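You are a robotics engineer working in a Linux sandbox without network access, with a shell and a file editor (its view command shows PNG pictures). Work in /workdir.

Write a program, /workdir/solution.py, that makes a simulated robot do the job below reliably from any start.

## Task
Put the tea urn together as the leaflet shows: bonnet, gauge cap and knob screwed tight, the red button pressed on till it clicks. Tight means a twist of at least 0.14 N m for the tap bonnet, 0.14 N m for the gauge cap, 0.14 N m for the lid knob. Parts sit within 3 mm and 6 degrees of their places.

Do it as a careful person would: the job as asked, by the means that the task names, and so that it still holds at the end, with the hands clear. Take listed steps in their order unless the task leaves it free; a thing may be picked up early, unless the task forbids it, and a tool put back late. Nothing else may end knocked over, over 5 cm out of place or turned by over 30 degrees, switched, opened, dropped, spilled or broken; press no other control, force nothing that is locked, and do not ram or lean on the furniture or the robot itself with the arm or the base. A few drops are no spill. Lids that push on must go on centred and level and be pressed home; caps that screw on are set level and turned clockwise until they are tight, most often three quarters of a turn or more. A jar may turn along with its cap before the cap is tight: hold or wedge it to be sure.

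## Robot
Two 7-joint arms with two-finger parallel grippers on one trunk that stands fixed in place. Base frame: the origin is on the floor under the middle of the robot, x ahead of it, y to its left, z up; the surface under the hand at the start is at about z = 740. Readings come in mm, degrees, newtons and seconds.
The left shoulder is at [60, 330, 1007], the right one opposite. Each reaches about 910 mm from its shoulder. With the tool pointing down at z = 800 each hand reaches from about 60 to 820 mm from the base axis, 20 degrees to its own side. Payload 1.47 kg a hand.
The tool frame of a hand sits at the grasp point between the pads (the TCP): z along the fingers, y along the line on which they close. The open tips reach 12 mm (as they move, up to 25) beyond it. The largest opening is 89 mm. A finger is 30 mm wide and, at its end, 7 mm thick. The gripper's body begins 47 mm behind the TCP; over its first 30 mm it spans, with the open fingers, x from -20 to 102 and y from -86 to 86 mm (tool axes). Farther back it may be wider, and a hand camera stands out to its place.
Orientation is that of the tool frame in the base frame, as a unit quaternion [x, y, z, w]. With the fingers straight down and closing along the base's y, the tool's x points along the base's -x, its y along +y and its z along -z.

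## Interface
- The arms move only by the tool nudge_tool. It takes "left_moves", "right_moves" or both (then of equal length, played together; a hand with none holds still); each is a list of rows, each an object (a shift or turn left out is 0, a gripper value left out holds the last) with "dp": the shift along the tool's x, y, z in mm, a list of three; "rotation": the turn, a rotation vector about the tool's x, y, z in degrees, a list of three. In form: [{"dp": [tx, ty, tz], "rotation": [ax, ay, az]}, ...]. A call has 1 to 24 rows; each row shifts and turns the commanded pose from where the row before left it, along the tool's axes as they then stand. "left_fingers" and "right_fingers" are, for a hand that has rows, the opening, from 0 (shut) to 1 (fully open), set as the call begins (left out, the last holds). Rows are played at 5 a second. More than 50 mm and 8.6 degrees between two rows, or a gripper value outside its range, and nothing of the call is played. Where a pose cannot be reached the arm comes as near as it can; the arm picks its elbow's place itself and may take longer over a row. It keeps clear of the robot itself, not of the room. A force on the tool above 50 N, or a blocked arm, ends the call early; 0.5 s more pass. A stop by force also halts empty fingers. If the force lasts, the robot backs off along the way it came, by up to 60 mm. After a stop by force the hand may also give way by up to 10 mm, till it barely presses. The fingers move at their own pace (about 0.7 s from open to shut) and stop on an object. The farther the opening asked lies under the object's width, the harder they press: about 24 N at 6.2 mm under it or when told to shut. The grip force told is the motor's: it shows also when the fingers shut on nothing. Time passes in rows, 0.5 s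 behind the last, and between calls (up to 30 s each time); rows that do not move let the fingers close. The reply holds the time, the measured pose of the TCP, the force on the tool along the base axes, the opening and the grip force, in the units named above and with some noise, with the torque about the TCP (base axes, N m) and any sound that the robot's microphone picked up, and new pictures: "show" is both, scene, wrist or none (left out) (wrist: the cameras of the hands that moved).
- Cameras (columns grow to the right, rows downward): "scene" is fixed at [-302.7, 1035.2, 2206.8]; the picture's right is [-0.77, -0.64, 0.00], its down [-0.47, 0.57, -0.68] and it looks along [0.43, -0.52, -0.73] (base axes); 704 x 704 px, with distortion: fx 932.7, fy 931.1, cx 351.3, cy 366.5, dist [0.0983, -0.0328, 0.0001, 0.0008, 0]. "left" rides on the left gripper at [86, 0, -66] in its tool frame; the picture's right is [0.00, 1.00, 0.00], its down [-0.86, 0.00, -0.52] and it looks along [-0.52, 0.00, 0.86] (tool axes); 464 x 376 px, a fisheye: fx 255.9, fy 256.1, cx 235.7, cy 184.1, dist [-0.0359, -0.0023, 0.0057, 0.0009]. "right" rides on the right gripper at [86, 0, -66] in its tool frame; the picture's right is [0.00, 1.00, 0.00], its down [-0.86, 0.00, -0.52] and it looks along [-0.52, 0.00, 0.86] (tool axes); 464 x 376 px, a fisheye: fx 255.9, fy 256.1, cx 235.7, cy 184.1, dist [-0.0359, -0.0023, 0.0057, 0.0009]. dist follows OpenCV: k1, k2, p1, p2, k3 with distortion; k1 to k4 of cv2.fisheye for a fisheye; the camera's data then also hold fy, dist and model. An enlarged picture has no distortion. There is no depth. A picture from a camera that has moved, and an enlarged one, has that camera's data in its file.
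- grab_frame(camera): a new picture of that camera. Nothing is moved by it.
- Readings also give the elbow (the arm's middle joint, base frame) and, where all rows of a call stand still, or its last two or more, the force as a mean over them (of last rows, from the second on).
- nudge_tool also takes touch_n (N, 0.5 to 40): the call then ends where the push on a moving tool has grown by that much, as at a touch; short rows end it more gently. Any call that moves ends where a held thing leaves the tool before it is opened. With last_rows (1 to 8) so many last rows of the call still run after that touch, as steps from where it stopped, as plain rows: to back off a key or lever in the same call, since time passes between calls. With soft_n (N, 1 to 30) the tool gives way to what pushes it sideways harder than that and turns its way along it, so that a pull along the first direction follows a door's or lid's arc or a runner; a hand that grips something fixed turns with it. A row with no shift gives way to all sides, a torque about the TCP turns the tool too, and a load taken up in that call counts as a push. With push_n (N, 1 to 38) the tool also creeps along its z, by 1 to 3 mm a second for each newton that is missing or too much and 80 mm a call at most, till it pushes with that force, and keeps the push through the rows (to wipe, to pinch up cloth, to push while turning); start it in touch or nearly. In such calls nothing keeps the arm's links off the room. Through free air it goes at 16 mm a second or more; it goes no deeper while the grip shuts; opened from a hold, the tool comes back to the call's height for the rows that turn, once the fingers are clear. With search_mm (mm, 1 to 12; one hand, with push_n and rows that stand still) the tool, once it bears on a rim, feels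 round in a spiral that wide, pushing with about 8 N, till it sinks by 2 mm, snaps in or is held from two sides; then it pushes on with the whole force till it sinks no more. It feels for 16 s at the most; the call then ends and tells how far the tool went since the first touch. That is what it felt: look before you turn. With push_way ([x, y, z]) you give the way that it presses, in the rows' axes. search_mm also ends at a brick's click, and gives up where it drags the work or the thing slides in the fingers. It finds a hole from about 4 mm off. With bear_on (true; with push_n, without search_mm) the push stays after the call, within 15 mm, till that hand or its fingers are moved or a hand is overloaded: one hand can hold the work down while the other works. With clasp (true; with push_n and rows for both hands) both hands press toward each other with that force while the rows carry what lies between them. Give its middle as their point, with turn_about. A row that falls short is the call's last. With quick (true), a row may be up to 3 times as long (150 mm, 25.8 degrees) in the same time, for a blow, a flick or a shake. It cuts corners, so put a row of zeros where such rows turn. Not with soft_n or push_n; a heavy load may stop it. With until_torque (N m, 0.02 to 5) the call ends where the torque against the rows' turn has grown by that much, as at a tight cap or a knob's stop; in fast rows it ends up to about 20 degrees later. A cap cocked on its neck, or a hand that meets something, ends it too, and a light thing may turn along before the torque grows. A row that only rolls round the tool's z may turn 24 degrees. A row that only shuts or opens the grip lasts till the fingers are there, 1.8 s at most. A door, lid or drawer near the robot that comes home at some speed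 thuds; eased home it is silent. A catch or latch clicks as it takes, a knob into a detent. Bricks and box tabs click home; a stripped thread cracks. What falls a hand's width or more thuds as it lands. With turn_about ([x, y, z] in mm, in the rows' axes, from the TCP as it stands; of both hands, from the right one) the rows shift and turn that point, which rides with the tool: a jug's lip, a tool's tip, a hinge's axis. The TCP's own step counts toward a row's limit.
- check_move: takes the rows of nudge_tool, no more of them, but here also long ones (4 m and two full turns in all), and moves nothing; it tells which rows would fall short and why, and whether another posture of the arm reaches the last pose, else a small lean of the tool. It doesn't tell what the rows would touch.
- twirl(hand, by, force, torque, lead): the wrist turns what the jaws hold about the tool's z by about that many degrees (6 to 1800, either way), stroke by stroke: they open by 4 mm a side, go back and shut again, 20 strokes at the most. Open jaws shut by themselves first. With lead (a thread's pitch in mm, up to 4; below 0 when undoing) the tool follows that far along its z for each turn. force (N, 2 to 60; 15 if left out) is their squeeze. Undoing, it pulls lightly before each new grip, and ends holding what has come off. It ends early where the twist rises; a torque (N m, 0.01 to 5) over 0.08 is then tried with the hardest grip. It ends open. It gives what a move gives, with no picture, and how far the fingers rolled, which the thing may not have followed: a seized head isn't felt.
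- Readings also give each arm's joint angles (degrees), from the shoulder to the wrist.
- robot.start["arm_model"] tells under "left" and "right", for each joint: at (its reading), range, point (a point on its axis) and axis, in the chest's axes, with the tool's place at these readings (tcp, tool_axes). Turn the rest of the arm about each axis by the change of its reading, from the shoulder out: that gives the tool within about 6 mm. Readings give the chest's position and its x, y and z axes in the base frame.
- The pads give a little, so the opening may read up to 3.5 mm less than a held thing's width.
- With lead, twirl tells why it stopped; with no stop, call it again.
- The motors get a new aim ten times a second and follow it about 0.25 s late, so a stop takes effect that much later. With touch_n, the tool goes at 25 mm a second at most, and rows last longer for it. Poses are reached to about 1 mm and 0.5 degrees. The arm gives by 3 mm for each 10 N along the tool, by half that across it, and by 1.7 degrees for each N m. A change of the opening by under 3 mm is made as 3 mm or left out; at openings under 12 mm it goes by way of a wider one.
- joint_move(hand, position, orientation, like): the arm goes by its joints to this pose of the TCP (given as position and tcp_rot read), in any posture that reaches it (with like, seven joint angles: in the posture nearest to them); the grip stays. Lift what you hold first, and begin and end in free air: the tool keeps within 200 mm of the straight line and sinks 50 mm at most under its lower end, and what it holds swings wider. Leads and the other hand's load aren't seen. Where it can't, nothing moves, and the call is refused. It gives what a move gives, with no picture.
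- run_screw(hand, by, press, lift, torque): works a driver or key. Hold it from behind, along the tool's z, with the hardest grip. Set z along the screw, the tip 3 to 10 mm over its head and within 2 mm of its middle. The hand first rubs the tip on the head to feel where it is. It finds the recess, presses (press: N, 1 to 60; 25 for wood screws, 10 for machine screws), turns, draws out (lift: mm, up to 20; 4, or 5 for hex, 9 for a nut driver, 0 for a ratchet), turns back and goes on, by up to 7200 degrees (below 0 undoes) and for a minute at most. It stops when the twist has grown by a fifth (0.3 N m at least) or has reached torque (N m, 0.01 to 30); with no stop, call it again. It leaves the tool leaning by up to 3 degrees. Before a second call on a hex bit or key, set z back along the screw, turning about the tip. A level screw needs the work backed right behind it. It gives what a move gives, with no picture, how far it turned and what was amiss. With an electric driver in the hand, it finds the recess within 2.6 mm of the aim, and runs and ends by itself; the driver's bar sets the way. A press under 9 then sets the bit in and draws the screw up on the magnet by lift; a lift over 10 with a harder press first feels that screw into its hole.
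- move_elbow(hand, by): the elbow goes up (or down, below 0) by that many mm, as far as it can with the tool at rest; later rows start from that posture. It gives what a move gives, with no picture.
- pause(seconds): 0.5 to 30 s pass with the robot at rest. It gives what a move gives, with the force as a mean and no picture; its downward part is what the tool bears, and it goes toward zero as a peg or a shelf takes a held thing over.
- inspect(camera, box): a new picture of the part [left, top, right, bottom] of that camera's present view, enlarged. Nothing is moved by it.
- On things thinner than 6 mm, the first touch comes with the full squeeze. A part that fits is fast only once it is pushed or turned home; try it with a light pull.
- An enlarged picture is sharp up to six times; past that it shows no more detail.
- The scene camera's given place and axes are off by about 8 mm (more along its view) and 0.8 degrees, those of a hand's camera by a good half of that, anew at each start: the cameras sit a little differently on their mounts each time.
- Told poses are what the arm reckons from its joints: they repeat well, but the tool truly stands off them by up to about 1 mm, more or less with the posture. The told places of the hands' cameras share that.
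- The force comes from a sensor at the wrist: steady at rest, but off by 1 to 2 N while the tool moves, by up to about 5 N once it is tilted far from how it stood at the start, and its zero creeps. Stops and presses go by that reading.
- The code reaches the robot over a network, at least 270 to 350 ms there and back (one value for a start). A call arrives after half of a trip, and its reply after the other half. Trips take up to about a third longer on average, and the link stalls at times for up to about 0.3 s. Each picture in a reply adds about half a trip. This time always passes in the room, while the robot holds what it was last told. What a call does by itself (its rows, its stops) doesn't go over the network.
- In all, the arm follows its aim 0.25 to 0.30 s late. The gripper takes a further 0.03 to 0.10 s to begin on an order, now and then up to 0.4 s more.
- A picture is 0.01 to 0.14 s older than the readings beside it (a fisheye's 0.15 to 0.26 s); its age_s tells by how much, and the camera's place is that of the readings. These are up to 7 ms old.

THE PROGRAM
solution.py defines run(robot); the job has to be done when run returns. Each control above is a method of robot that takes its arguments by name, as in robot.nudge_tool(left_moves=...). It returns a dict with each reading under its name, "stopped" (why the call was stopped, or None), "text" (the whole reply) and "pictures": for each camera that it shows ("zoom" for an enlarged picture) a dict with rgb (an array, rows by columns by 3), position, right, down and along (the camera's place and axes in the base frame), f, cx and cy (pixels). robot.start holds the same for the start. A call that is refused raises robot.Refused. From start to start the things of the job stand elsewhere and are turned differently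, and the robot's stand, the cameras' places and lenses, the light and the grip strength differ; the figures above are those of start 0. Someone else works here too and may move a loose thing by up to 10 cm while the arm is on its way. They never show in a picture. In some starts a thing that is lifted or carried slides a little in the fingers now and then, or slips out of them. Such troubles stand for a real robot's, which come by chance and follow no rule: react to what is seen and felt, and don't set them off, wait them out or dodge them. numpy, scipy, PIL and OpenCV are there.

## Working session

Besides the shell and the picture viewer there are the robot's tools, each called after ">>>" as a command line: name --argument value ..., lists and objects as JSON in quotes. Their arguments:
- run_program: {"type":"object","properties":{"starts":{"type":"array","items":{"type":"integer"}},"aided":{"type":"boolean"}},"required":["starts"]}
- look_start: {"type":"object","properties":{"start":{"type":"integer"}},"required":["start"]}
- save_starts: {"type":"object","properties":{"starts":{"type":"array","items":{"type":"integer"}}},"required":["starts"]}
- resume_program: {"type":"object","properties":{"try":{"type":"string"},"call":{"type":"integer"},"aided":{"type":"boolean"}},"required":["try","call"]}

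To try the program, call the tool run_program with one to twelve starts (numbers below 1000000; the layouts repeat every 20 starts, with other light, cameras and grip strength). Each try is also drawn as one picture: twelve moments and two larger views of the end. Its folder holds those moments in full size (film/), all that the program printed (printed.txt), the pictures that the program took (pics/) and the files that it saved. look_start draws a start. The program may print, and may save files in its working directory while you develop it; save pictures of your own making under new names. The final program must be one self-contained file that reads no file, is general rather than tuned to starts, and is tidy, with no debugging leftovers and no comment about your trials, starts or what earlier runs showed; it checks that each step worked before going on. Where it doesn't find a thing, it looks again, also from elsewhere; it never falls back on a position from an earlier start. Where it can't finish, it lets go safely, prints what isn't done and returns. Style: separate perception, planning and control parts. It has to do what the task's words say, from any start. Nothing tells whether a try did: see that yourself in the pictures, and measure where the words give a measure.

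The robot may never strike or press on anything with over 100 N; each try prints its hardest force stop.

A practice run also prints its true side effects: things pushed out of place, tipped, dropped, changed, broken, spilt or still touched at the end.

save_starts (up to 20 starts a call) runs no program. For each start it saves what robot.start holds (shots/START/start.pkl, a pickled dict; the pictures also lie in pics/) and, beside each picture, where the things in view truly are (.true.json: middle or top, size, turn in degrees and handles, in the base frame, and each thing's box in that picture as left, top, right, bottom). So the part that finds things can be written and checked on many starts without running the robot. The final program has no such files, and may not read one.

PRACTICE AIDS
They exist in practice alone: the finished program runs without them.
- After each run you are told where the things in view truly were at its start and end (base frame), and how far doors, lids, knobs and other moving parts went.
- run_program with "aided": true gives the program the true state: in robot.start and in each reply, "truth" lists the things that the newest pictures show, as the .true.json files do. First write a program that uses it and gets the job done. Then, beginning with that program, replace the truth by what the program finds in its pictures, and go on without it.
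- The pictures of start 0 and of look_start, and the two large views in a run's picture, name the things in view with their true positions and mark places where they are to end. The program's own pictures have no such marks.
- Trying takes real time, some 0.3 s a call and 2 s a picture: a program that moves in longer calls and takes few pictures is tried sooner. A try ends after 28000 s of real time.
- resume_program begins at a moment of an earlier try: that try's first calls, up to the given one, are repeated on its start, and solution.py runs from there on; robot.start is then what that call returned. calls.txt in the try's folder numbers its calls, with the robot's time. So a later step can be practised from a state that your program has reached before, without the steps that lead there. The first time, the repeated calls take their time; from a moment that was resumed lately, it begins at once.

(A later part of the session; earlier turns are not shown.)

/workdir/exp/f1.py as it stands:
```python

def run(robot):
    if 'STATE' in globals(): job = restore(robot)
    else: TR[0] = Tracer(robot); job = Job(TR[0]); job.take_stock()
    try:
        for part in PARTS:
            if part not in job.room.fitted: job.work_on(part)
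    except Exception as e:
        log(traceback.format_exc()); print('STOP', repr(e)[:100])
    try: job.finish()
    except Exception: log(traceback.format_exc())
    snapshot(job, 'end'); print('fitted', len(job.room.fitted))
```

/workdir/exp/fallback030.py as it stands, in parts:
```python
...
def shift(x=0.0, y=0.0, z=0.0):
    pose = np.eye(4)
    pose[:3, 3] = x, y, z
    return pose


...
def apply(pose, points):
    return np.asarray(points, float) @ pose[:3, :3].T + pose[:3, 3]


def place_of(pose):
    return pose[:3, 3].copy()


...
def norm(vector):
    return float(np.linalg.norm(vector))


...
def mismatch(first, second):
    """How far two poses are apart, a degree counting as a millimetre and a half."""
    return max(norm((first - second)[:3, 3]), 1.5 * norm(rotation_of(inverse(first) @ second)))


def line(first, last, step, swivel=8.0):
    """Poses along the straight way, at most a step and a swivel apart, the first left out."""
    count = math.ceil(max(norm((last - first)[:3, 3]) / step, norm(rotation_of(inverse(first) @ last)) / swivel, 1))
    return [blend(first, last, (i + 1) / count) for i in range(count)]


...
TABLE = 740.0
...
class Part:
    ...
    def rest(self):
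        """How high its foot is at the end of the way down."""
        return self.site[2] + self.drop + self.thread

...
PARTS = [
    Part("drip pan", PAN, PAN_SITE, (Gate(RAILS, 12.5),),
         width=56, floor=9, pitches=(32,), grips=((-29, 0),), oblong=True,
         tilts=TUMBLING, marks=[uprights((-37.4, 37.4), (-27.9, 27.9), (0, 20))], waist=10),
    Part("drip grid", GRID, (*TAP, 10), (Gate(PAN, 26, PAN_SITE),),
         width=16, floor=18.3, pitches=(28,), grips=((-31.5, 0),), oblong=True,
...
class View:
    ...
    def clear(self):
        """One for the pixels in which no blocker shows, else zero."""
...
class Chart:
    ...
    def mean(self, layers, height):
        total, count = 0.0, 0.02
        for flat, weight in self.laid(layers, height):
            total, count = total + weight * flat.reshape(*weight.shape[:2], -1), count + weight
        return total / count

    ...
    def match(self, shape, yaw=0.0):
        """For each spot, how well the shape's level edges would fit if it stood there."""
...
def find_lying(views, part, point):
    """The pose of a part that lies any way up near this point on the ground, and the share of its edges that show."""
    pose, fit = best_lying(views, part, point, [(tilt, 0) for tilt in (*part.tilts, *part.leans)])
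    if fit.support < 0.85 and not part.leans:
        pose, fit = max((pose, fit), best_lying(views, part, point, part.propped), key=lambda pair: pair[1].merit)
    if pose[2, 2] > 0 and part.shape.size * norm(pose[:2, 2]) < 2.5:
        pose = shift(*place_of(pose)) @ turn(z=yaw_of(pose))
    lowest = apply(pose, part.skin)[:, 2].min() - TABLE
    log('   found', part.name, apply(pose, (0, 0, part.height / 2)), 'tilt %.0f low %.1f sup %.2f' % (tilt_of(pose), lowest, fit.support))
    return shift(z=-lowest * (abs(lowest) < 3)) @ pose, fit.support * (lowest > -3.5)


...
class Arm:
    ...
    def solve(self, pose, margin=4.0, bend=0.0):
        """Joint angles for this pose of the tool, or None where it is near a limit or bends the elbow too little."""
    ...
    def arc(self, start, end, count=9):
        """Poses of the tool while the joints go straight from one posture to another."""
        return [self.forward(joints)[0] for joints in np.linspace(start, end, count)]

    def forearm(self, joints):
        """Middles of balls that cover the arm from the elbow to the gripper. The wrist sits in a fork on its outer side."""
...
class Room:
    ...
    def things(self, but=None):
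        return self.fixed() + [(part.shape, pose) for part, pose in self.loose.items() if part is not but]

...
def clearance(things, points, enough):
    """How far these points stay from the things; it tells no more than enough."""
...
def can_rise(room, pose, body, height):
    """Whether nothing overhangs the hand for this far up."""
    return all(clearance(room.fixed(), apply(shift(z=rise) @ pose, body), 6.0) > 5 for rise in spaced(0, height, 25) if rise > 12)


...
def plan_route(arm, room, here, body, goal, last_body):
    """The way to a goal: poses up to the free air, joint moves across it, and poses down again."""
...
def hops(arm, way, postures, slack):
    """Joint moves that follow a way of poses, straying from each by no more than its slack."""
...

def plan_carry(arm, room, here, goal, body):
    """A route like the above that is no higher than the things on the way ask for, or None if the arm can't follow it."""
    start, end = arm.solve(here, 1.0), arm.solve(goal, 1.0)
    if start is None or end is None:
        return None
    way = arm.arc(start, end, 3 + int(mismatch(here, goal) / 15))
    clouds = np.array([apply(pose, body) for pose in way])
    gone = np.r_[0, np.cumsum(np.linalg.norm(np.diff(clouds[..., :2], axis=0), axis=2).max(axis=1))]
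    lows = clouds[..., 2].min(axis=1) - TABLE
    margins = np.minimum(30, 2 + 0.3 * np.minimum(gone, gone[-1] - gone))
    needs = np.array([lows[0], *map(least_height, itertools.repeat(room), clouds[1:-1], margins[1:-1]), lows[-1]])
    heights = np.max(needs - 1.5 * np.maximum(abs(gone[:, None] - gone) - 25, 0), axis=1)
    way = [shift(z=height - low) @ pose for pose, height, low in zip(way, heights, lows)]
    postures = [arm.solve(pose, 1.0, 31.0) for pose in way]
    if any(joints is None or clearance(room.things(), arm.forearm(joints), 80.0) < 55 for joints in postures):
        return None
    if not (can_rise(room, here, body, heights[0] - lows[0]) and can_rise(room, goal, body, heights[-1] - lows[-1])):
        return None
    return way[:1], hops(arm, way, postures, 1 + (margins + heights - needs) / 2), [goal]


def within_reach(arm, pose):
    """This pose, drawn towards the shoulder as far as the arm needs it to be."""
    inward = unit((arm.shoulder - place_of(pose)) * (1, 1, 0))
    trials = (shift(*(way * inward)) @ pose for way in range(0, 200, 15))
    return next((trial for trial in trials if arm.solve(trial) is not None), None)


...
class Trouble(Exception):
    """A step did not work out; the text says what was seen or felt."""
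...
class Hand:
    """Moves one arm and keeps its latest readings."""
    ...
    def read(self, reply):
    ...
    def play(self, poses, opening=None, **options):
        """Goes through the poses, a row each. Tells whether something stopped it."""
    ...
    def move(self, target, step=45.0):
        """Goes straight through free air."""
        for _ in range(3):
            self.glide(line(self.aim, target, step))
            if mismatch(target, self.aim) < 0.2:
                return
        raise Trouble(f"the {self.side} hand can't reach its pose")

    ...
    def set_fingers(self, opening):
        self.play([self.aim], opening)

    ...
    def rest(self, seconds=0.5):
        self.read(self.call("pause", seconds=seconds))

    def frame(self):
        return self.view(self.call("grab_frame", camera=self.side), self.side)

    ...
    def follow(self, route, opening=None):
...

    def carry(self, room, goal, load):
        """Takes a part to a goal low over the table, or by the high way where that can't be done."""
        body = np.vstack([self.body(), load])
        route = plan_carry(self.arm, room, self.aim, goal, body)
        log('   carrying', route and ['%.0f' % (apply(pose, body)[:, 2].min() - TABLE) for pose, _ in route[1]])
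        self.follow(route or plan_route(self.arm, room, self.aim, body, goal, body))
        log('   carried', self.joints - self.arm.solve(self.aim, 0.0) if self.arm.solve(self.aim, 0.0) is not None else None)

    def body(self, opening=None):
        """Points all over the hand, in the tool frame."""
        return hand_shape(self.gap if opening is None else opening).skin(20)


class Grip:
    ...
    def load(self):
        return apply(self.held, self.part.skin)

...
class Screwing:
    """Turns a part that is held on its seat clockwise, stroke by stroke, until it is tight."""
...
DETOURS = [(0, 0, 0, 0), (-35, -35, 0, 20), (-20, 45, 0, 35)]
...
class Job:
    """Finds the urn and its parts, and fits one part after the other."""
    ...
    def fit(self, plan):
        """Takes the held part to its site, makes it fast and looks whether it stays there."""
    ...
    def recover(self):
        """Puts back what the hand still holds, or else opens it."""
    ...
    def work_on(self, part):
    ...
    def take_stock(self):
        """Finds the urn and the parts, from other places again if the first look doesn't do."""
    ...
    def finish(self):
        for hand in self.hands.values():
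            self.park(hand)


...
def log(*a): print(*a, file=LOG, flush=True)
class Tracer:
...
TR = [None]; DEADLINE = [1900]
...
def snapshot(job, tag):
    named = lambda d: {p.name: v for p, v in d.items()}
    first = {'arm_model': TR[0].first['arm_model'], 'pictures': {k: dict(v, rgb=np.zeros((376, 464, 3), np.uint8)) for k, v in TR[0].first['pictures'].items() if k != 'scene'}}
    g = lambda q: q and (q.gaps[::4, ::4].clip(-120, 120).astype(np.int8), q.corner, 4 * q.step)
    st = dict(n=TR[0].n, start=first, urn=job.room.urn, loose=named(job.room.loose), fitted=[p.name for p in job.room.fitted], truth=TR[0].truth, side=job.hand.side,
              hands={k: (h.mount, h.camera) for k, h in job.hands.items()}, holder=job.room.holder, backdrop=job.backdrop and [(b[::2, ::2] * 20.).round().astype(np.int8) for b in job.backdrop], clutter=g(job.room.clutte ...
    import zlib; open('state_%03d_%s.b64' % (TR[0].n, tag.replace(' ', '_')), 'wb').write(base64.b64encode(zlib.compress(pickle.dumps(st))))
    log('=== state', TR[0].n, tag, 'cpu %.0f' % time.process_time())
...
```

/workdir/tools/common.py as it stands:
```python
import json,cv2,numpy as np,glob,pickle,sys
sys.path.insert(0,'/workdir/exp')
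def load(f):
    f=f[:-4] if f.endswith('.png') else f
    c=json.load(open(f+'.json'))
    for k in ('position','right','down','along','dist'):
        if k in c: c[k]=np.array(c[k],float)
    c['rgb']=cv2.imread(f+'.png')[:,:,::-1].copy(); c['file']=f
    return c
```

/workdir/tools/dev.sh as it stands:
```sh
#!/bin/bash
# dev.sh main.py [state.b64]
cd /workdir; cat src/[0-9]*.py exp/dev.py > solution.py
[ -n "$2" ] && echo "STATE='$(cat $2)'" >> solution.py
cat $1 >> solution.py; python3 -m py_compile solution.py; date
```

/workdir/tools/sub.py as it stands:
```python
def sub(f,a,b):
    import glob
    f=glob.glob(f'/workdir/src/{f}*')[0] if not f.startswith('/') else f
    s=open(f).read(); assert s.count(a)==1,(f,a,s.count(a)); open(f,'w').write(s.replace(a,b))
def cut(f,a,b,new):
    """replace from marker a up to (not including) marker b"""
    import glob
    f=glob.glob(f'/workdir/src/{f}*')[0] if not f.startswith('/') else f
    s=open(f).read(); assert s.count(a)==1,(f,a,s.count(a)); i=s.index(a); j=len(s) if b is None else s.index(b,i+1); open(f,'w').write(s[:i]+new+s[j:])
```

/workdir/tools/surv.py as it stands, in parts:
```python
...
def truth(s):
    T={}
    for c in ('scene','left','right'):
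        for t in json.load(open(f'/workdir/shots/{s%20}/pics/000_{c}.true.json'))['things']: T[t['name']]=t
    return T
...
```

View /workdir/view/a.png

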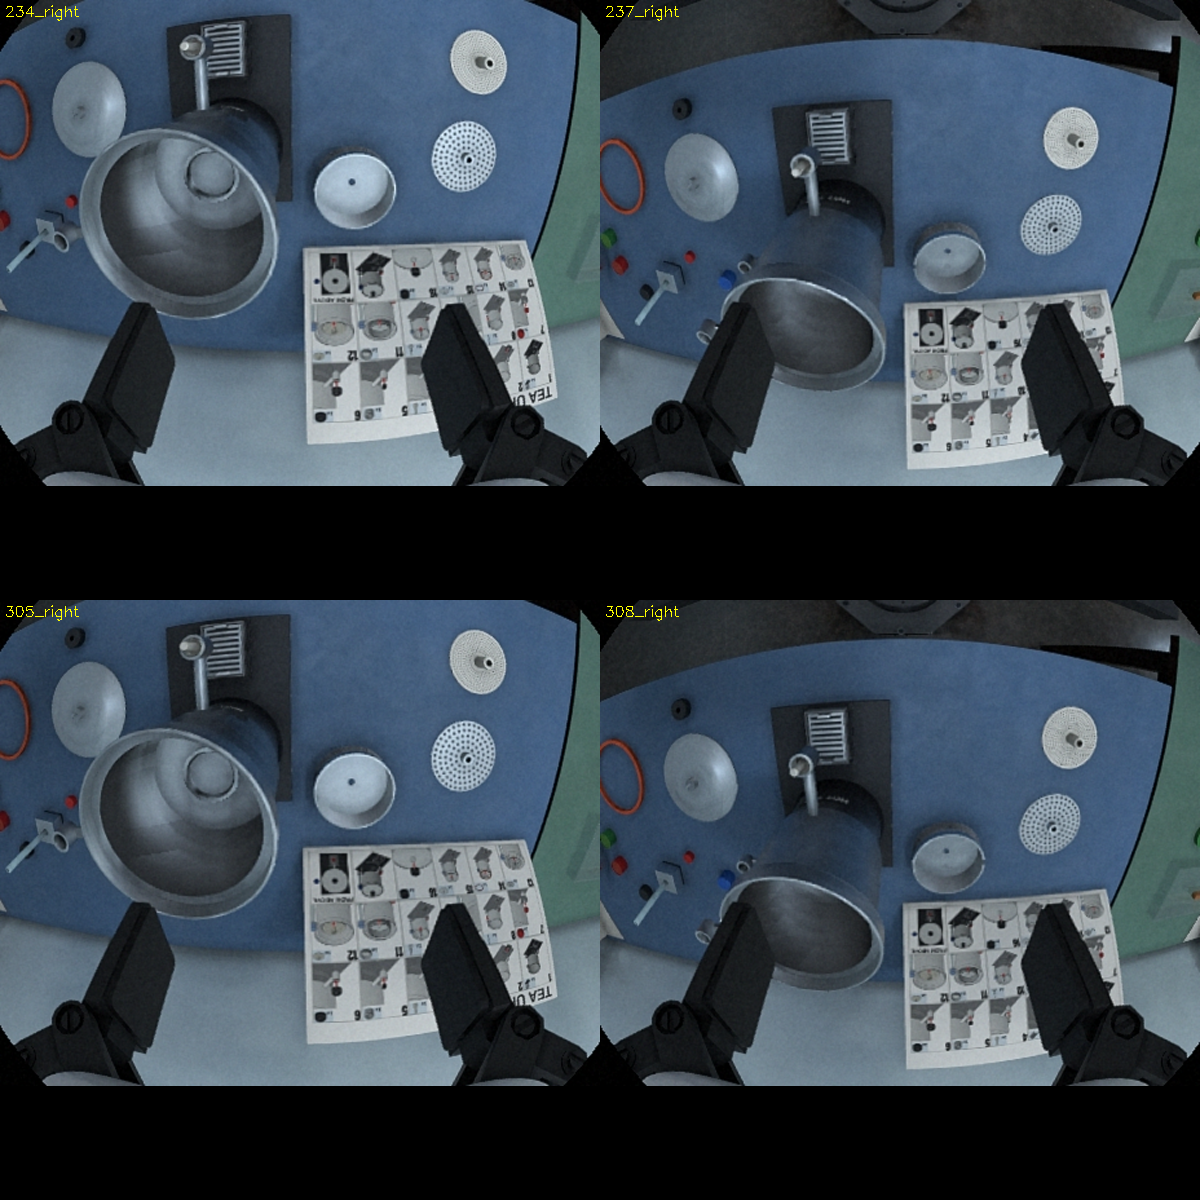

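```bash
cd /workdir; python3 - <<'E'
exec(open('/workdir/tools/sub.py').read())
cut('30','def plan_carry(arm, room, here, goal, body):','def within_reach','''def ways_round(urn, way, load):
    """Ways like this one that take a load round either side of the urn, if this one takes it across: what falls in is lost."""
    places = np.array([complex(*(apply(pose, load) - place_of(urn))[:2]) for pose in way])
    first, last, shares = places[0], places[-1], np.linspace(0, 1, len(way))
    if abs(places).min() > min(abs(first), abs(last), 125) - 15 or min(abs(first), abs(last)) < 90:
        return
    short = np.angle(last / first)
    for sweep in short, short - math.copysign(2 * math.pi, short):
        aside = np.linspace(abs(first), abs(last), len(way)) * np.exp(1j * (np.angle(first) + sweep * shares)) - places
        yield [shift(step.real, step.imag) @ pose for step, pose in zip(aside, way)]


def low_route(arm, room, here, way, goal, body):
    """A route along a way that is no higher than the things on it ask for, or None if the arm can't follow it."""
    clouds = np.array([apply(pose, body) for pose in way])
    gone = np.r_[0, np.cumsum(np.linalg.norm(np.diff(clouds[..., :2], axis=0), axis=2).max(axis=1))]
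    lows = clouds[..., 2].min(axis=1) - TABLE
    margins = np.minimum(30, 2 + 0.3 * np.minimum(gone, gone[-1] - gone))
    needs = np.array([lows[0], *map(least_height, itertools.repeat(room), clouds[1:-1], margins[1:-1]), lows[-1]])
    heights = np.max(needs - 1.5 * np.maximum(abs(gone[:, None] - gone) - 25, 0), axis=1)
    way = [shift(z=height - low) @ pose for pose, height, low in zip(way, heights, lows)]
    postures = [arm.solve(pose, 1.0, 31.0) for pose in way]
    if any(joints is None or clearance(room.things(), arm.forearm(joints), 80.0) < 55 for joints in postures):
        return None
    if abs(np.diff(postures, axis=0)).max() > 90:
        return None
    if not (can_rise(room, here, body, heights[0] - lows[0]) and can_rise(room, goal, body, heights[-1] - lows[-1])):
        return None
    return way[:1], hops(arm, way, postures, 1 + (margins + heights - needs) / 2), [goal]


def plan_carry(arm, room, here, goal, body, load):
    """The route for a hand with a load at this point: low over the table and round the urn, as far as that can be done."""
    start, end = arm.solve(here, 1.0), arm.solve(goal, 1.0)
    if start is not None and end is not None:
        direct, fine = (arm.arc(start, end, 3 + int(mismatch(here, goal) / step)) for step in (15, 10))
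        for way in *ways_round(room.urn, fine, load), direct:
            route = low_route(arm, room, here, way, goal, body)
            if route is not None:
                return route
    return plan_route(arm, room, here, body, goal, body)


''')
cut('40','    def carry(self, room, goal, load):','    def body(','''    def carry(self, room, goal, load):
        """Takes a part, given by points all over it, to a goal."""
        body = np.vstack([self.body(), load])
        route = plan_carry(self.arm, room, self.aim, goal, body, load.mean(axis=0))
        log('   carrying', route and ['%.0f/%.0f' % (apply(pose, body)[:, 2].min() - TABLE, norm((apply(pose, load.mean(axis=0)) - place_of(room.urn))[:2])) for pose, _ in route[1]])
        self.follow(route)

''')
sub('20',"fit.support * (lowest > -3.5)","fit.support * (lowest > -3.5 and fit.count > 60)")
E
bash tools/dev.sh exp/f1.py; cat tools/mockall.sh; timeout 560 bash tools/mockall.sh 2>&1 | grep -v "fitted 15" | head -30
```

```text
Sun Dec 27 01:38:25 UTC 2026
cd /workdir; python3 tools/mock.py 0 1 2 3 4 5 6 7 8 9 > /tmp/o1 2>&1 & python3 tools/mock.py 10 11 12 13 14 15 16 17 18 19 > /tmp/o2 2>&1; wait; cat /tmp/o1 /tmp/o2 | grep -v "^fitted 15" | uniq -c | cut -c1-200
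      1 mock 0 done 1088 s, 582 calls, cpu 29
      1 UNREACHABLE right [ 467.1 -322.7 1130. ] None
      1 mock 1 done 1116 s, 606 calls, cpu 30
      1 mock 2 done 1023 s, 549 calls, cpu 21
      1 mock 3 done 1098 s, 594 calls, cpu 28
      1 UNREACHABLE right [ 412.37 -339.3  1130.  ] None
      1 mock 4 done 1061 s, 549 calls, cpu 20
      1 mock 5 done 1088 s, 557 calls, cpu 20
      1 mock 6 done 1058 s, 568 calls, cpu 20
      1 mock 7 done 1037 s, 543 calls, cpu 20
      1 mock 8 done 1015 s, 532 calls, cpu 25
      1 mock 9 done 1097 s, 577 calls, cpu 24
      1 mock 10 done 1089 s, 571 calls, cpu 19
      1 mock 11 done 1135 s, 593 calls, cpu 20
      1 mock 12 done 997 s, 531 calls, cpu 18
      1 mock 13 done 1080 s, 576 calls, cpu 30
      1 mock 14 done 1114 s, 622 calls, cpu 35
      1 mock 15 done 1106 s, 610 calls, cpu 35
      1 mock 16 done 1016 s, 543 calls, cpu 21
      1 mock 17 done 1047 s, 562 calls, cpu 23
      1 mock 18 done 1150 s, 584 calls, cpu 23
      1 mock 19 done 1043 s, 559 calls, cpu 22
```

```bash
cd /workdir; cat > tools/t_carry.py <<'E'
import re,glob,sys
n=0
for f in sorted(sum((glob.glob(a) for a in sys.argv[1:]),[])):
    for l in open(f):
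        m=re.match(r'plan (.*?) (left|right)',l)
        if m: part=m[1]; pl=l.strip()
        if 'carrying' in l:
            H=[tuple(map(float,x.split('/'))) for x in re.findall(r"'([^']*)'",l)]; n+=1
            mid=part.split()[-1] in('stem','basket','disc','spreader','ring','lid','knob')
            if not H or (not mid and (min(r for h,r in H)<105 or len(H)>9)) or (not mid and len(H)<3 and H[0][0]>290): print(f.split('/')[-2],pl[5:60],l.strip()[9:].replace("'",'').replace(',',''))
print(n)
E
python3 tools/t_carry.py '/tmp/mock*/log.txt' | cut -c1-250 | head -60
```

```text
mock0 red tap button left pitch 10 -> 10 yaw -113 -> 10 risk  [295/140]
mock0 gauge tube right pitch 0 -> 0 yaw -174 -> -160 risk 2 c [295/122]
mock1 drip pan left pitch 32 -> 32 yaw -85 -> 0 risk 6 cost 2 [60/333 99/314 60/255 170/223 178/211 178/189 256/148 275/129 275/155 185/202]
mock1 gauge tube right pitch 24 -> 24 yaw -27 -> 80 risk 9 co [60/327 60/229 275/109 273/96]
mock10 drip pan left pitch 32 -> 32 yaw -138 -> 0 risk 8 cost  [99/468 61/455 60/432 80/410 60/378 60/337 60/306 60/270 60/216 60/202]
mock11 tap spring right pitch 10 -> 10 yaw 39 -> -25 risk 5 co [60/432 60/373 60/337 60/295 60/253 99/235 99/224 178/182 178/158 191/140]
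mock11 red tap button right pitch 10 -> 10 yaw 179 -> -10 risk [60/309 60/281 197/256 197/244 67/220 99/208 74/196 176/176 178/164 184/140]
mock11 gauge cap right pitch 0 -> 0 yaw -168 -> -160 risk 2 co [296/117 296/110]
mock12 gauge cap right pitch 0 -> 0 yaw -166 -> -160 risk 2 co [296/111 296/110]
mock13 tap bonnet left pitch 18 -> 18 yaw -66 -> 25 risk 50 co [295/140]
mock13 gauge cap right pitch 0 -> 0 yaw -162 -> -160 risk 8 co [296/121 296/110]
mock14 gauge cap right pitch 12 -> 12 yaw 45 -> -160 risk 5 co [296/110]
mock15 gauge tube right pitch 12 -> 12 yaw 179 -> 80 risk 2 co [60/254 275/128 275/96]
mock15 gauge cap right pitch 12 -> 12 yaw 106 -> -160 risk 6 c [296/110]
mock17 tap spring left pitch 10 -> 10 yaw -179 -> 25 risk 13 c [295/140]
mock18 drip pan left pitch 32 -> 32 yaw 81 -> 0 risk 14 cost 7 [67/479 119/465 80/426 91/421 295/367 295/348 295/324 295/275 295/260 156/202]
mock18 gauge cap left pitch 12 -> 12 yaw 149 -> 140 risk 3 cos [296/112 296/110]
mock19 drip pan left pitch 32 -> 32 yaw -7 -> 0 risk 11 cost 3 [158/420 138/350 80/284 63/191 244/143 256/136 236/145 158/162 178/182 158/195 158/202]
mock2 tap spring right pitch 10 -> 10 yaw 125 -> -25 risk 4 c [178/416 178/399 119/371 119/360 60/337 60/292 60/230 178/185 178/174 191/140]
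mock2 gauge tube right pitch 12 -> 12 yaw 179 -> 80 risk 2 co [60/260 275/131 275/96]
mock4 drip pan left pitch 32 -> 32 yaw -4 -> 0 risk 20 cost 4 [60/418 60/388 60/366 60/345 60/301 60/280 80/262 60/241 60/215 60/202]
mock4 drip grid left pitch 28 -> 28 yaw -141 -> 0 risk 3 cost [60/502 60/482 80/472 60/443 60/403 60/359 60/325 80/281 60/256 60/222 60/202]
mock5 drip pan left pitch 32 -> 32 yaw 73 -> 0 risk 8 cost 29 [61/405 158/385 158/364 118/347 272/318 295/306 295/281 70/215 60/210 60/202]
mock6 drip grid left pitch 28 -> 28 yaw -176 -> 0 risk 2 cost [60/432 99/404 60/348 83/323 216/269 217/255 197/161 275/139 275/148 163/202]
mock6 tap spring right pitch 18 -> 18 yaw 175 -> -25 risk 6 c [295/140]
mock7 gauge cap right pitch 12 -> 12 yaw -174 -> -160 risk 3  [296/118 296/110]
306
```

```bash
cd /workdir; python3 - <<'E'
exec(open('/workdir/tools/sub.py').read())
cut('30','def plan_carry(arm, room, here, goal, body, load):','def within_reach','''def best_low_route(arm, room, here, goal, body, load):
    """A low route for a hand with a load at this point, round the urn if that can be done; None if there is none."""
    start, end = arm.solve(here, 1.0), arm.solve(goal, 1.0)
    if start is None or end is None:
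        return None
    direct, fine = (arm.arc(start, end, 3 + int(mismatch(here, goal) / step)) for step in (15, 10))
    routes = (low_route(arm, room, here, way, goal, body) for way in (*ways_round(room.urn, fine, load), direct))
    return next(filter(None, routes), None)


def plan_carry(arm, room, here, goal, body, load):
    """The route for a hand with a load: low all the way, else from the free air over one end or both, else high."""
    route = best_low_route(arm, room, here, goal, body, load)
    high = None if route else plan_route(arm, room, here, body, goal, body)
    if high is None or not high[1]:
        return route or high
    up, across, down = high
    first, last = (up or [here])[-1], across[-1][0]
    for before, start, end, after in ([], here, last, down), (up, first, goal, []), (up, first, last, down):
        route = best_low_route(arm, room, start, end, body, load)
        if route:
            return before + route[0], route[1], route[2] + after
    return high


''')
sub('40',"        self.follow(route)\n\n    def body","        log('   nearest', route and route[1] and round(min(norm((apply(pose, load.mean(axis=0)) - place_of(room.urn))[:2]) for a, b in zip([self.arm.solve((route[0] or [self.aim])[-1], 0.0)] + [j for _, j in route[1]], route[1]) for pose in self.arm.arc(a, b[1], 20))))\n        self.follow(route)\n\n    def body")
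E
cat > tools/t_carry.py <<'E'
import re,glob,sys
n=0
for f in sorted(sum((glob.glob(a) for a in sys.argv[1:]),[])):
    for l in open(f):
        m=re.match(r'plan (.*?) (left|right)',l)
        if m: part=m[1]; pl=l.strip()
        if 'carrying' in l: c=l; H=[tuple(map(float,x.split('/'))) for x in re.findall(r"'([^']*)'",l)]; n+=1
        if l.startswith('   nearest'):
            mid=part.split()[-1] in('stem','basket','disc','spreader','ring','lid','knob')
            if not H or (not mid and (float(l.split()[1])<min(105,H[-1][1]-5) or min(h for h,r in H)>290)): print(f.split('/')[-2],pl[5:60],l.strip(),c.strip()[9:].replace("'",'').replace(',',''))
print(n)
E
bash tools/dev.sh exp/f1.py; timeout 560 bash tools/mockall.sh 2>&1 | grep -v "fitted 15\| mock [0-9]* done" | head -30;  python3 tools/t_carry.py '/tmp/mock*/log.txt' | cut -c1-250 | head -60
```

```text
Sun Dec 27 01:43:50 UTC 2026
      1 UNREACHABLE right [ 467.1 -322.7 1130. ] None
      1 UNREACHABLE right [ 412.37 -339.3  1130.  ] None
mock11 gauge cap right pitch 0 -> 0 yaw -168 -> -160 risk 2 co nearest 110 [296/117 296/110]
mock12 gauge cap right pitch 0 -> 0 yaw -166 -> -160 risk 2 co nearest 110 [296/111 296/110]
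mock13 gauge cap right pitch 0 -> 0 yaw -162 -> -160 risk 8 co nearest 110 [296/121 296/110]
mock15 gauge cap right pitch 12 -> 12 yaw 106 -> -160 risk 6 c nearest 107 [296/110]
mock18 gauge cap left pitch 12 -> 12 yaw 149 -> 140 risk 3 cos nearest 110 [296/112 296/110]
mock19 gauge cap right pitch 0 -> 0 yaw -166 -> -160 risk 2 co nearest 110 [296/134 296/122 296/110]
mock3 gauge cap right pitch 0 -> 0 yaw -176 -> -160 risk 2 co nearest 110 [296/140 296/126 296/110]
mock7 gauge cap right pitch 12 -> 12 yaw -174 -> -160 risk 3  nearest 110 [296/118 296/110]
306
```

```bash
cd /workdir; cat > exp/d4.py <<'E'

DEADLINE[0] = 2000; LIMIT = 1450; del DETOURS[1:]; DETOURS.append((0, 0, 0, 1)) if False else None
PENDING = [None]; NOTES = []
_follow, _carry = Hand.follow, Hand.carry
def carry(hand, room, goal, load):
    if PENDING[0] is None: return _carry(hand, room, goal, load)
    share, part = PENDING[0]; PENDING[0] = None
    up, across, down = plan_carry(hand.arm, room, hand.aim, goal, np.vstack([hand.body(), load]), load.mean(axis=0))
    steps, at = [], hand.aim
    for pose in up: steps += [(p, None) for p in line(at, pose, 20)]; at = pose
    joints = hand.arm.solve(at, 0.0); marks = [len(steps)]
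    for pose, q in across:
        steps += [(p, None) for p in hand.arm.arc(joints, q, 2 + int(norm((pose - at)[:3, 3]) / 20))[1:]]; at, joints = pose, q; marks.append(len(steps))
    k = int(share * len(steps))
    if k and k <= marks[0]: hand.move(steps[k - 1][0])
    elif k:
        n = sum(m < k for m in marks[1:]); p = steps[k - 1][0]
        hand.follow((up, across[:n] + [(p, hand.arm.solve(p, 0.0))], []))
    c = apply(hand.pose, load.mean(axis=0)); low = apply(hand.pose, load)[:, 2].min() - TABLE
    on = steps[min(k + 1, len(steps) - 1)][0]; on = shift(*(place_of(on) - place_of(hand.aim))) @ hand.aim
    try: hand.play(line(hand.aim, on, 12), hand.gap + 9)
    except Trouble: pass
    hand.rest(1.5); hand.frame()
    if 'MOCK_DROP' in globals() and len(part.tilts) > 1: MOCK_DROP(part)
    t = TR[0].truth.get(part.name); r = norm((c - place_of(room.urn))[:2])
    log('DROPPED', part.name, 'h %.0f r %.0f' % (low, r), c, t and (t['centre'], 'tilt', t['tilt'], 'age', TR[0].n - t['n'])); NOTES.append('h%.0f r%.0f' % (low, r))
    hand.set_fingers(0)
    raise Trouble('it slipped out of the fingers')
Hand.carry = carry
Screwing.run = lambda s: None
_check = Job.check
def check(job, part, mishap):
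    if part.thread and not mishap: job.room.fitted.append(part)
    else: _check(job, part, mishap)
Job.check = check
_print = print
def print(*a): NOTES.append('(%s)' % str(a[0]).split(': ', 1)[-1][:28]) if 'slipped' not in a[0] else None
def run(robot):
    TR[0] = Tracer(robot); job = Job(TR[0]); room = job.room
    rng = np.random.default_rng(int(abs(np.array(robot.start['left_position'])).sum() * 10 + abs(np.array(robot.start['right_position'])).sum() * 1000) + SEED)
    job.take_stock(); out = []
    chains = [PARTS[:2], PARTS[2:6], PARTS[6:8], PARTS[8:]]
    for i in rng.choice(4, 4, False, WEIGHTS):
        for part in chains[i]:
            if TR[0].clock > LIMIT: break
            NOTES.clear(); t0 = TR[0].clock
            PENDING[0] = (0.0 if rng.random() < EARLY else rng.random(), part) if rng.random() < CHANCE else None
            try: job.work_on(part)
            except Exception as e:
                log(traceback.format_exc()); NOTES.append('FAIL ' + str(e)[:40])
                try: job.recover()
                except Exception: pass
            t = TR[0].truth.get(part.name)
            if NOTES: log('RESULT', part.name, *NOTES, '%.0fs' % (TR[0].clock - t0), t and (t['centre'], t['tilt'], TR[0].n - t['n'])); out.append(' '.join([part.name.split()[-1], *NOTES]))
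            if part not in room.fitted: break
    try: job.finish()
    except Exception: pass
    snapshot(job, 'end'); _print('; '.join(out))
SEED, WEIGHTS, EARLY, CHANCE = 0, [0.15, 0.3, 0.2, 0.35], 0.12, 0.8
E
bash tools/dev.sh exp/d4.py; timeout 400 python3 tools/mock.py 3 8 2>&1 | tail; grep -h "DROPPED" /tmp/mock3/log.txt /tmp/mock8/log.txt | cut -c1-150 | head -20; grep -A12 Traceback /tmp/mock3/log.txt /tmp/mock8/log.txt | head -30
```

```text
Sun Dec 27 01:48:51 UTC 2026
  File "/workdir/solution.py", line 1705, in call
    return getattr(self.robot, control)(**arguments)
           ~~~~~~~~~~~~~~~~~~~~~~~~~~~~^^^^^^^^^^^^^
  File "/workdir/solution.py", line 2486, in f
    log('#%d %.0fs' % (s.n, r['clock']), name[:5], side[0], len(k.get(side + '_moves', [])), o or '', 'p', g('position'), 'yaw %.1f' % wrap(yaw_of(R) + 180), 'f', g('contact_force'), 'm', g('moment'), 'gap', g('finger_gap'), g('finger_force'), ('STOP ' + str(r['stopped'])[8:].replace('the commanded pose now lies on the row', '').replace('the force on the tool changed by as much as was asked', 'touch')[:90]) if r['stopped'] else '')
    ~~~^^^^^^^^^^^^^^^^^^^^^^^^^^^^^^^^^^^^^^^^^^^^^^^^^^^^^^^^^^^^^^^^^^^^^^^^^^^^^^^^^^^^^^^^^^^^^^^^^^^^^^^^^^^^^^^^^^^^^^^^^^^^^^^^^^^^^^^^^^^^^^^^^^^^^^^^^^^^^^^^^^^^^^^^^^^^^^^^^^^^^^^^^^^^^^^^^^^^^^^^^^^^^^^^^^^^^^^^^^^^^^^^^^^^^^^^^^^^^^^^^^^^^^^^^^^^^^^^^^^^^^^^^^^^^^^^^^^^^^^^^^^^^^^^^^^^^^^^^^^^^^^^^^^^^^^^^^^^^^^^^^^^^^^^^^^^^^^^^^^^^^^^^^^^^^^^^^^^^^^^^^^^^^^^^^^^^^^^^^^^^^^^^^^^^^^^^^^^^^^^^^^^^^^^^^^^^^^^^^^^^^^^^^^^
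  File "/workdir/solution.py", line 2457, in log
    def log(*a): print(*a, file=LOG, flush=True)
                 ~~~~~^^^^^^^^^^^^^^^^^^^^^^^^^^
TypeError: print() got an unexpected keyword argument 'file'
```

```bash
cd /workdir; python3 - <<'E'
exec(open('/workdir/tools/sub.py').read())
sub('/workdir/exp/d4.py',"""def print(*a): NOTES.append('(%s)' % str(a[0]).split(': ', 1)[-1][:28]) if 'slipped' not in a[0] else None""","""def print(*a, **k): _print(*a, **k) if k else NOTES.append('(%s)' % str(a[0]).split(': ', 1)[-1][:28]) if 'slipped' not in a[0] else None""")
sub('/workdir/exp/d4.py',"; DETOURS.append((0, 0, 0, 1)) if False else None","")
E
bash tools/dev.sh exp/d4.py; timeout 400 python3 tools/mock.py 3 8 2>&1 | tail | cut -c1-400; grep -h "DROPPED" /tmp/mock3/log.txt /tmp/mock8/log.txt | cut -c1-150 | head -20; grep -A12 Traceback /tmp/mock3/log.txt /tmp/mock8/log.txt | cut -c1-200 | head -30
```

```text
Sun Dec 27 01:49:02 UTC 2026
basket h295 r108; disc h66 r382; spreader h198 r216; ring h75 r471; lid h219 r255; knob h121 r486; plunger h61 r155; bonnet h179 r216; button h123 r194; tube h60 r385; cap h184 r211
mock 3 done 1372 s, 718 calls, cpu 46
plunger h59 r230; bonnet h216 r168; button h61 r270; stem h281 r111; basket h276 r153; disc h66 r357; spreader h67 r313; ring h294 r193; lid h163 r257; knob h50 r444; tube h230 r150; cap h128 r249; pan h200 r380
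mock 8 done 1374 s, 706 calls, cpu 49
DROPPED leaf basket h 295 r 108 [ 601.57   -0.53 1052.89] ([613.0, 71.0, 762.0], 'tilt', 0, 'age', 0)
DROPPED white filter disc h 66 r 382 [415.   253.   813.32] ([415.0, 253.0, 756.0], 'tilt', 0, 'age', 0)
DROPPED water spreader h 198 r 216 [603.2  111.7  940.68] ([566.0, 247.0, 748.0], 'tilt', 0, 'age', 0)
DROPPED sealing ring h 75 r 471 [ 448.99 -558.03  819.7 ] ([449.0, -558.0, 745.0], 'tilt', 0, 'age', 0)
DROPPED urn lid h 219 r 255 [ 474.9  -340.    965.41] ([475.0, -340.0, 759.0], 'tilt', 0, 'age', 0)
DROPPED lid knob h 121 r 486 [ 743.49 -550.42  872.3 ] ([np.float64(734.0), np.float64(-609.0), np.float64(757.9013941166289)], 'tilt', 90, 'age', 352
DROPPED tap plunger h 61 r 155 [467.   24.  819.4] ([np.float64(467.0), np.float64(24.000000000000004), np.float64(746.8228068124657)], 'tilt', 90, 'a
DROPPED tap bonnet h 179 r 216 [ 407.71 -253.64  929.24] ([np.float64(352.0), np.float64(-345.0), np.float64(756.4762817158728)], 'tilt', 90, 'age', 4
DROPPED red tap button h 123 r 194 [ 397.62 -205.77  870.1 ] ([np.float64(630.0), np.float64(-415.0), np.float64(750.7344045078331)], 'tilt', 90, 'age
DROPPED gauge tube h 60 r 385 [ 674.7 -467.5  877.9] ([np.float64(676.0), np.float64(-486.0), np.float64(745.706339097771)], 'tilt', 90, 'age', 646)
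DROPPED gauge cap h 184 r 211 [ 655.  -288.1  937.4] ([np.float64(674.0), np.float64(-333.0), np.float64(755.0)], 'tilt', 90, 'age', 690)
DROPPED tap plunger h 59 r 230 [268.  227.  817.1] ([np.float64(268.0), np.float64(227.0), np.float64(746.8228068124657)], 'tilt', 90, 'age', 81)
DROPPED tap bonnet h 216 r 168 [324.49  -0.06 965.89] ([np.float64(487.0), np.float64(-114.0), np.float64(756.4762817158728)], 'tilt', 90, 'age', 146)
DROPPED red tap button h 61 r 270 [275.51 -96.48 808.84] ([np.float64(246.0), np.float64(-147.0), np.float64(750.7344045078331)], 'tilt', 90, 'age', 1
DROPPED pump stem h 281 r 111 [ 563.9    59.6  1066.92] ([np.float64(607.0), np.float64(48.0), np.float64(754.8958958759572)], 'tilt', 90, 'age', 238)
DROPPED leaf basket h 276 r 153 [ 418.24  247.25 1034.29] ([411.0, 263.0, 762.0], 'tilt', 0, 'age', 0)
DROPPED white filter disc h 66 r 357 [325.   430.   813.32] ([325.0, 430.0, 756.0], 'tilt', 0, 'age', 0)
DROPPED water spreader h 67 r 313 [504.   410.   810.38] ([504.0, 410.0, 748.0], 'tilt', 0, 'age', 0)
DROPPED sealing ring h 294 r 193 [ 470.36  -93.1  1039.  ] ([302.0, -369.0, 745.0], 'tilt', 0, 'age', 0)
DROPPED urn lid h 163 r 257 [ 366.   -139.    908.81] ([366.0, -139.0, 759.0], 'tilt', 0, 'age', 0)
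```

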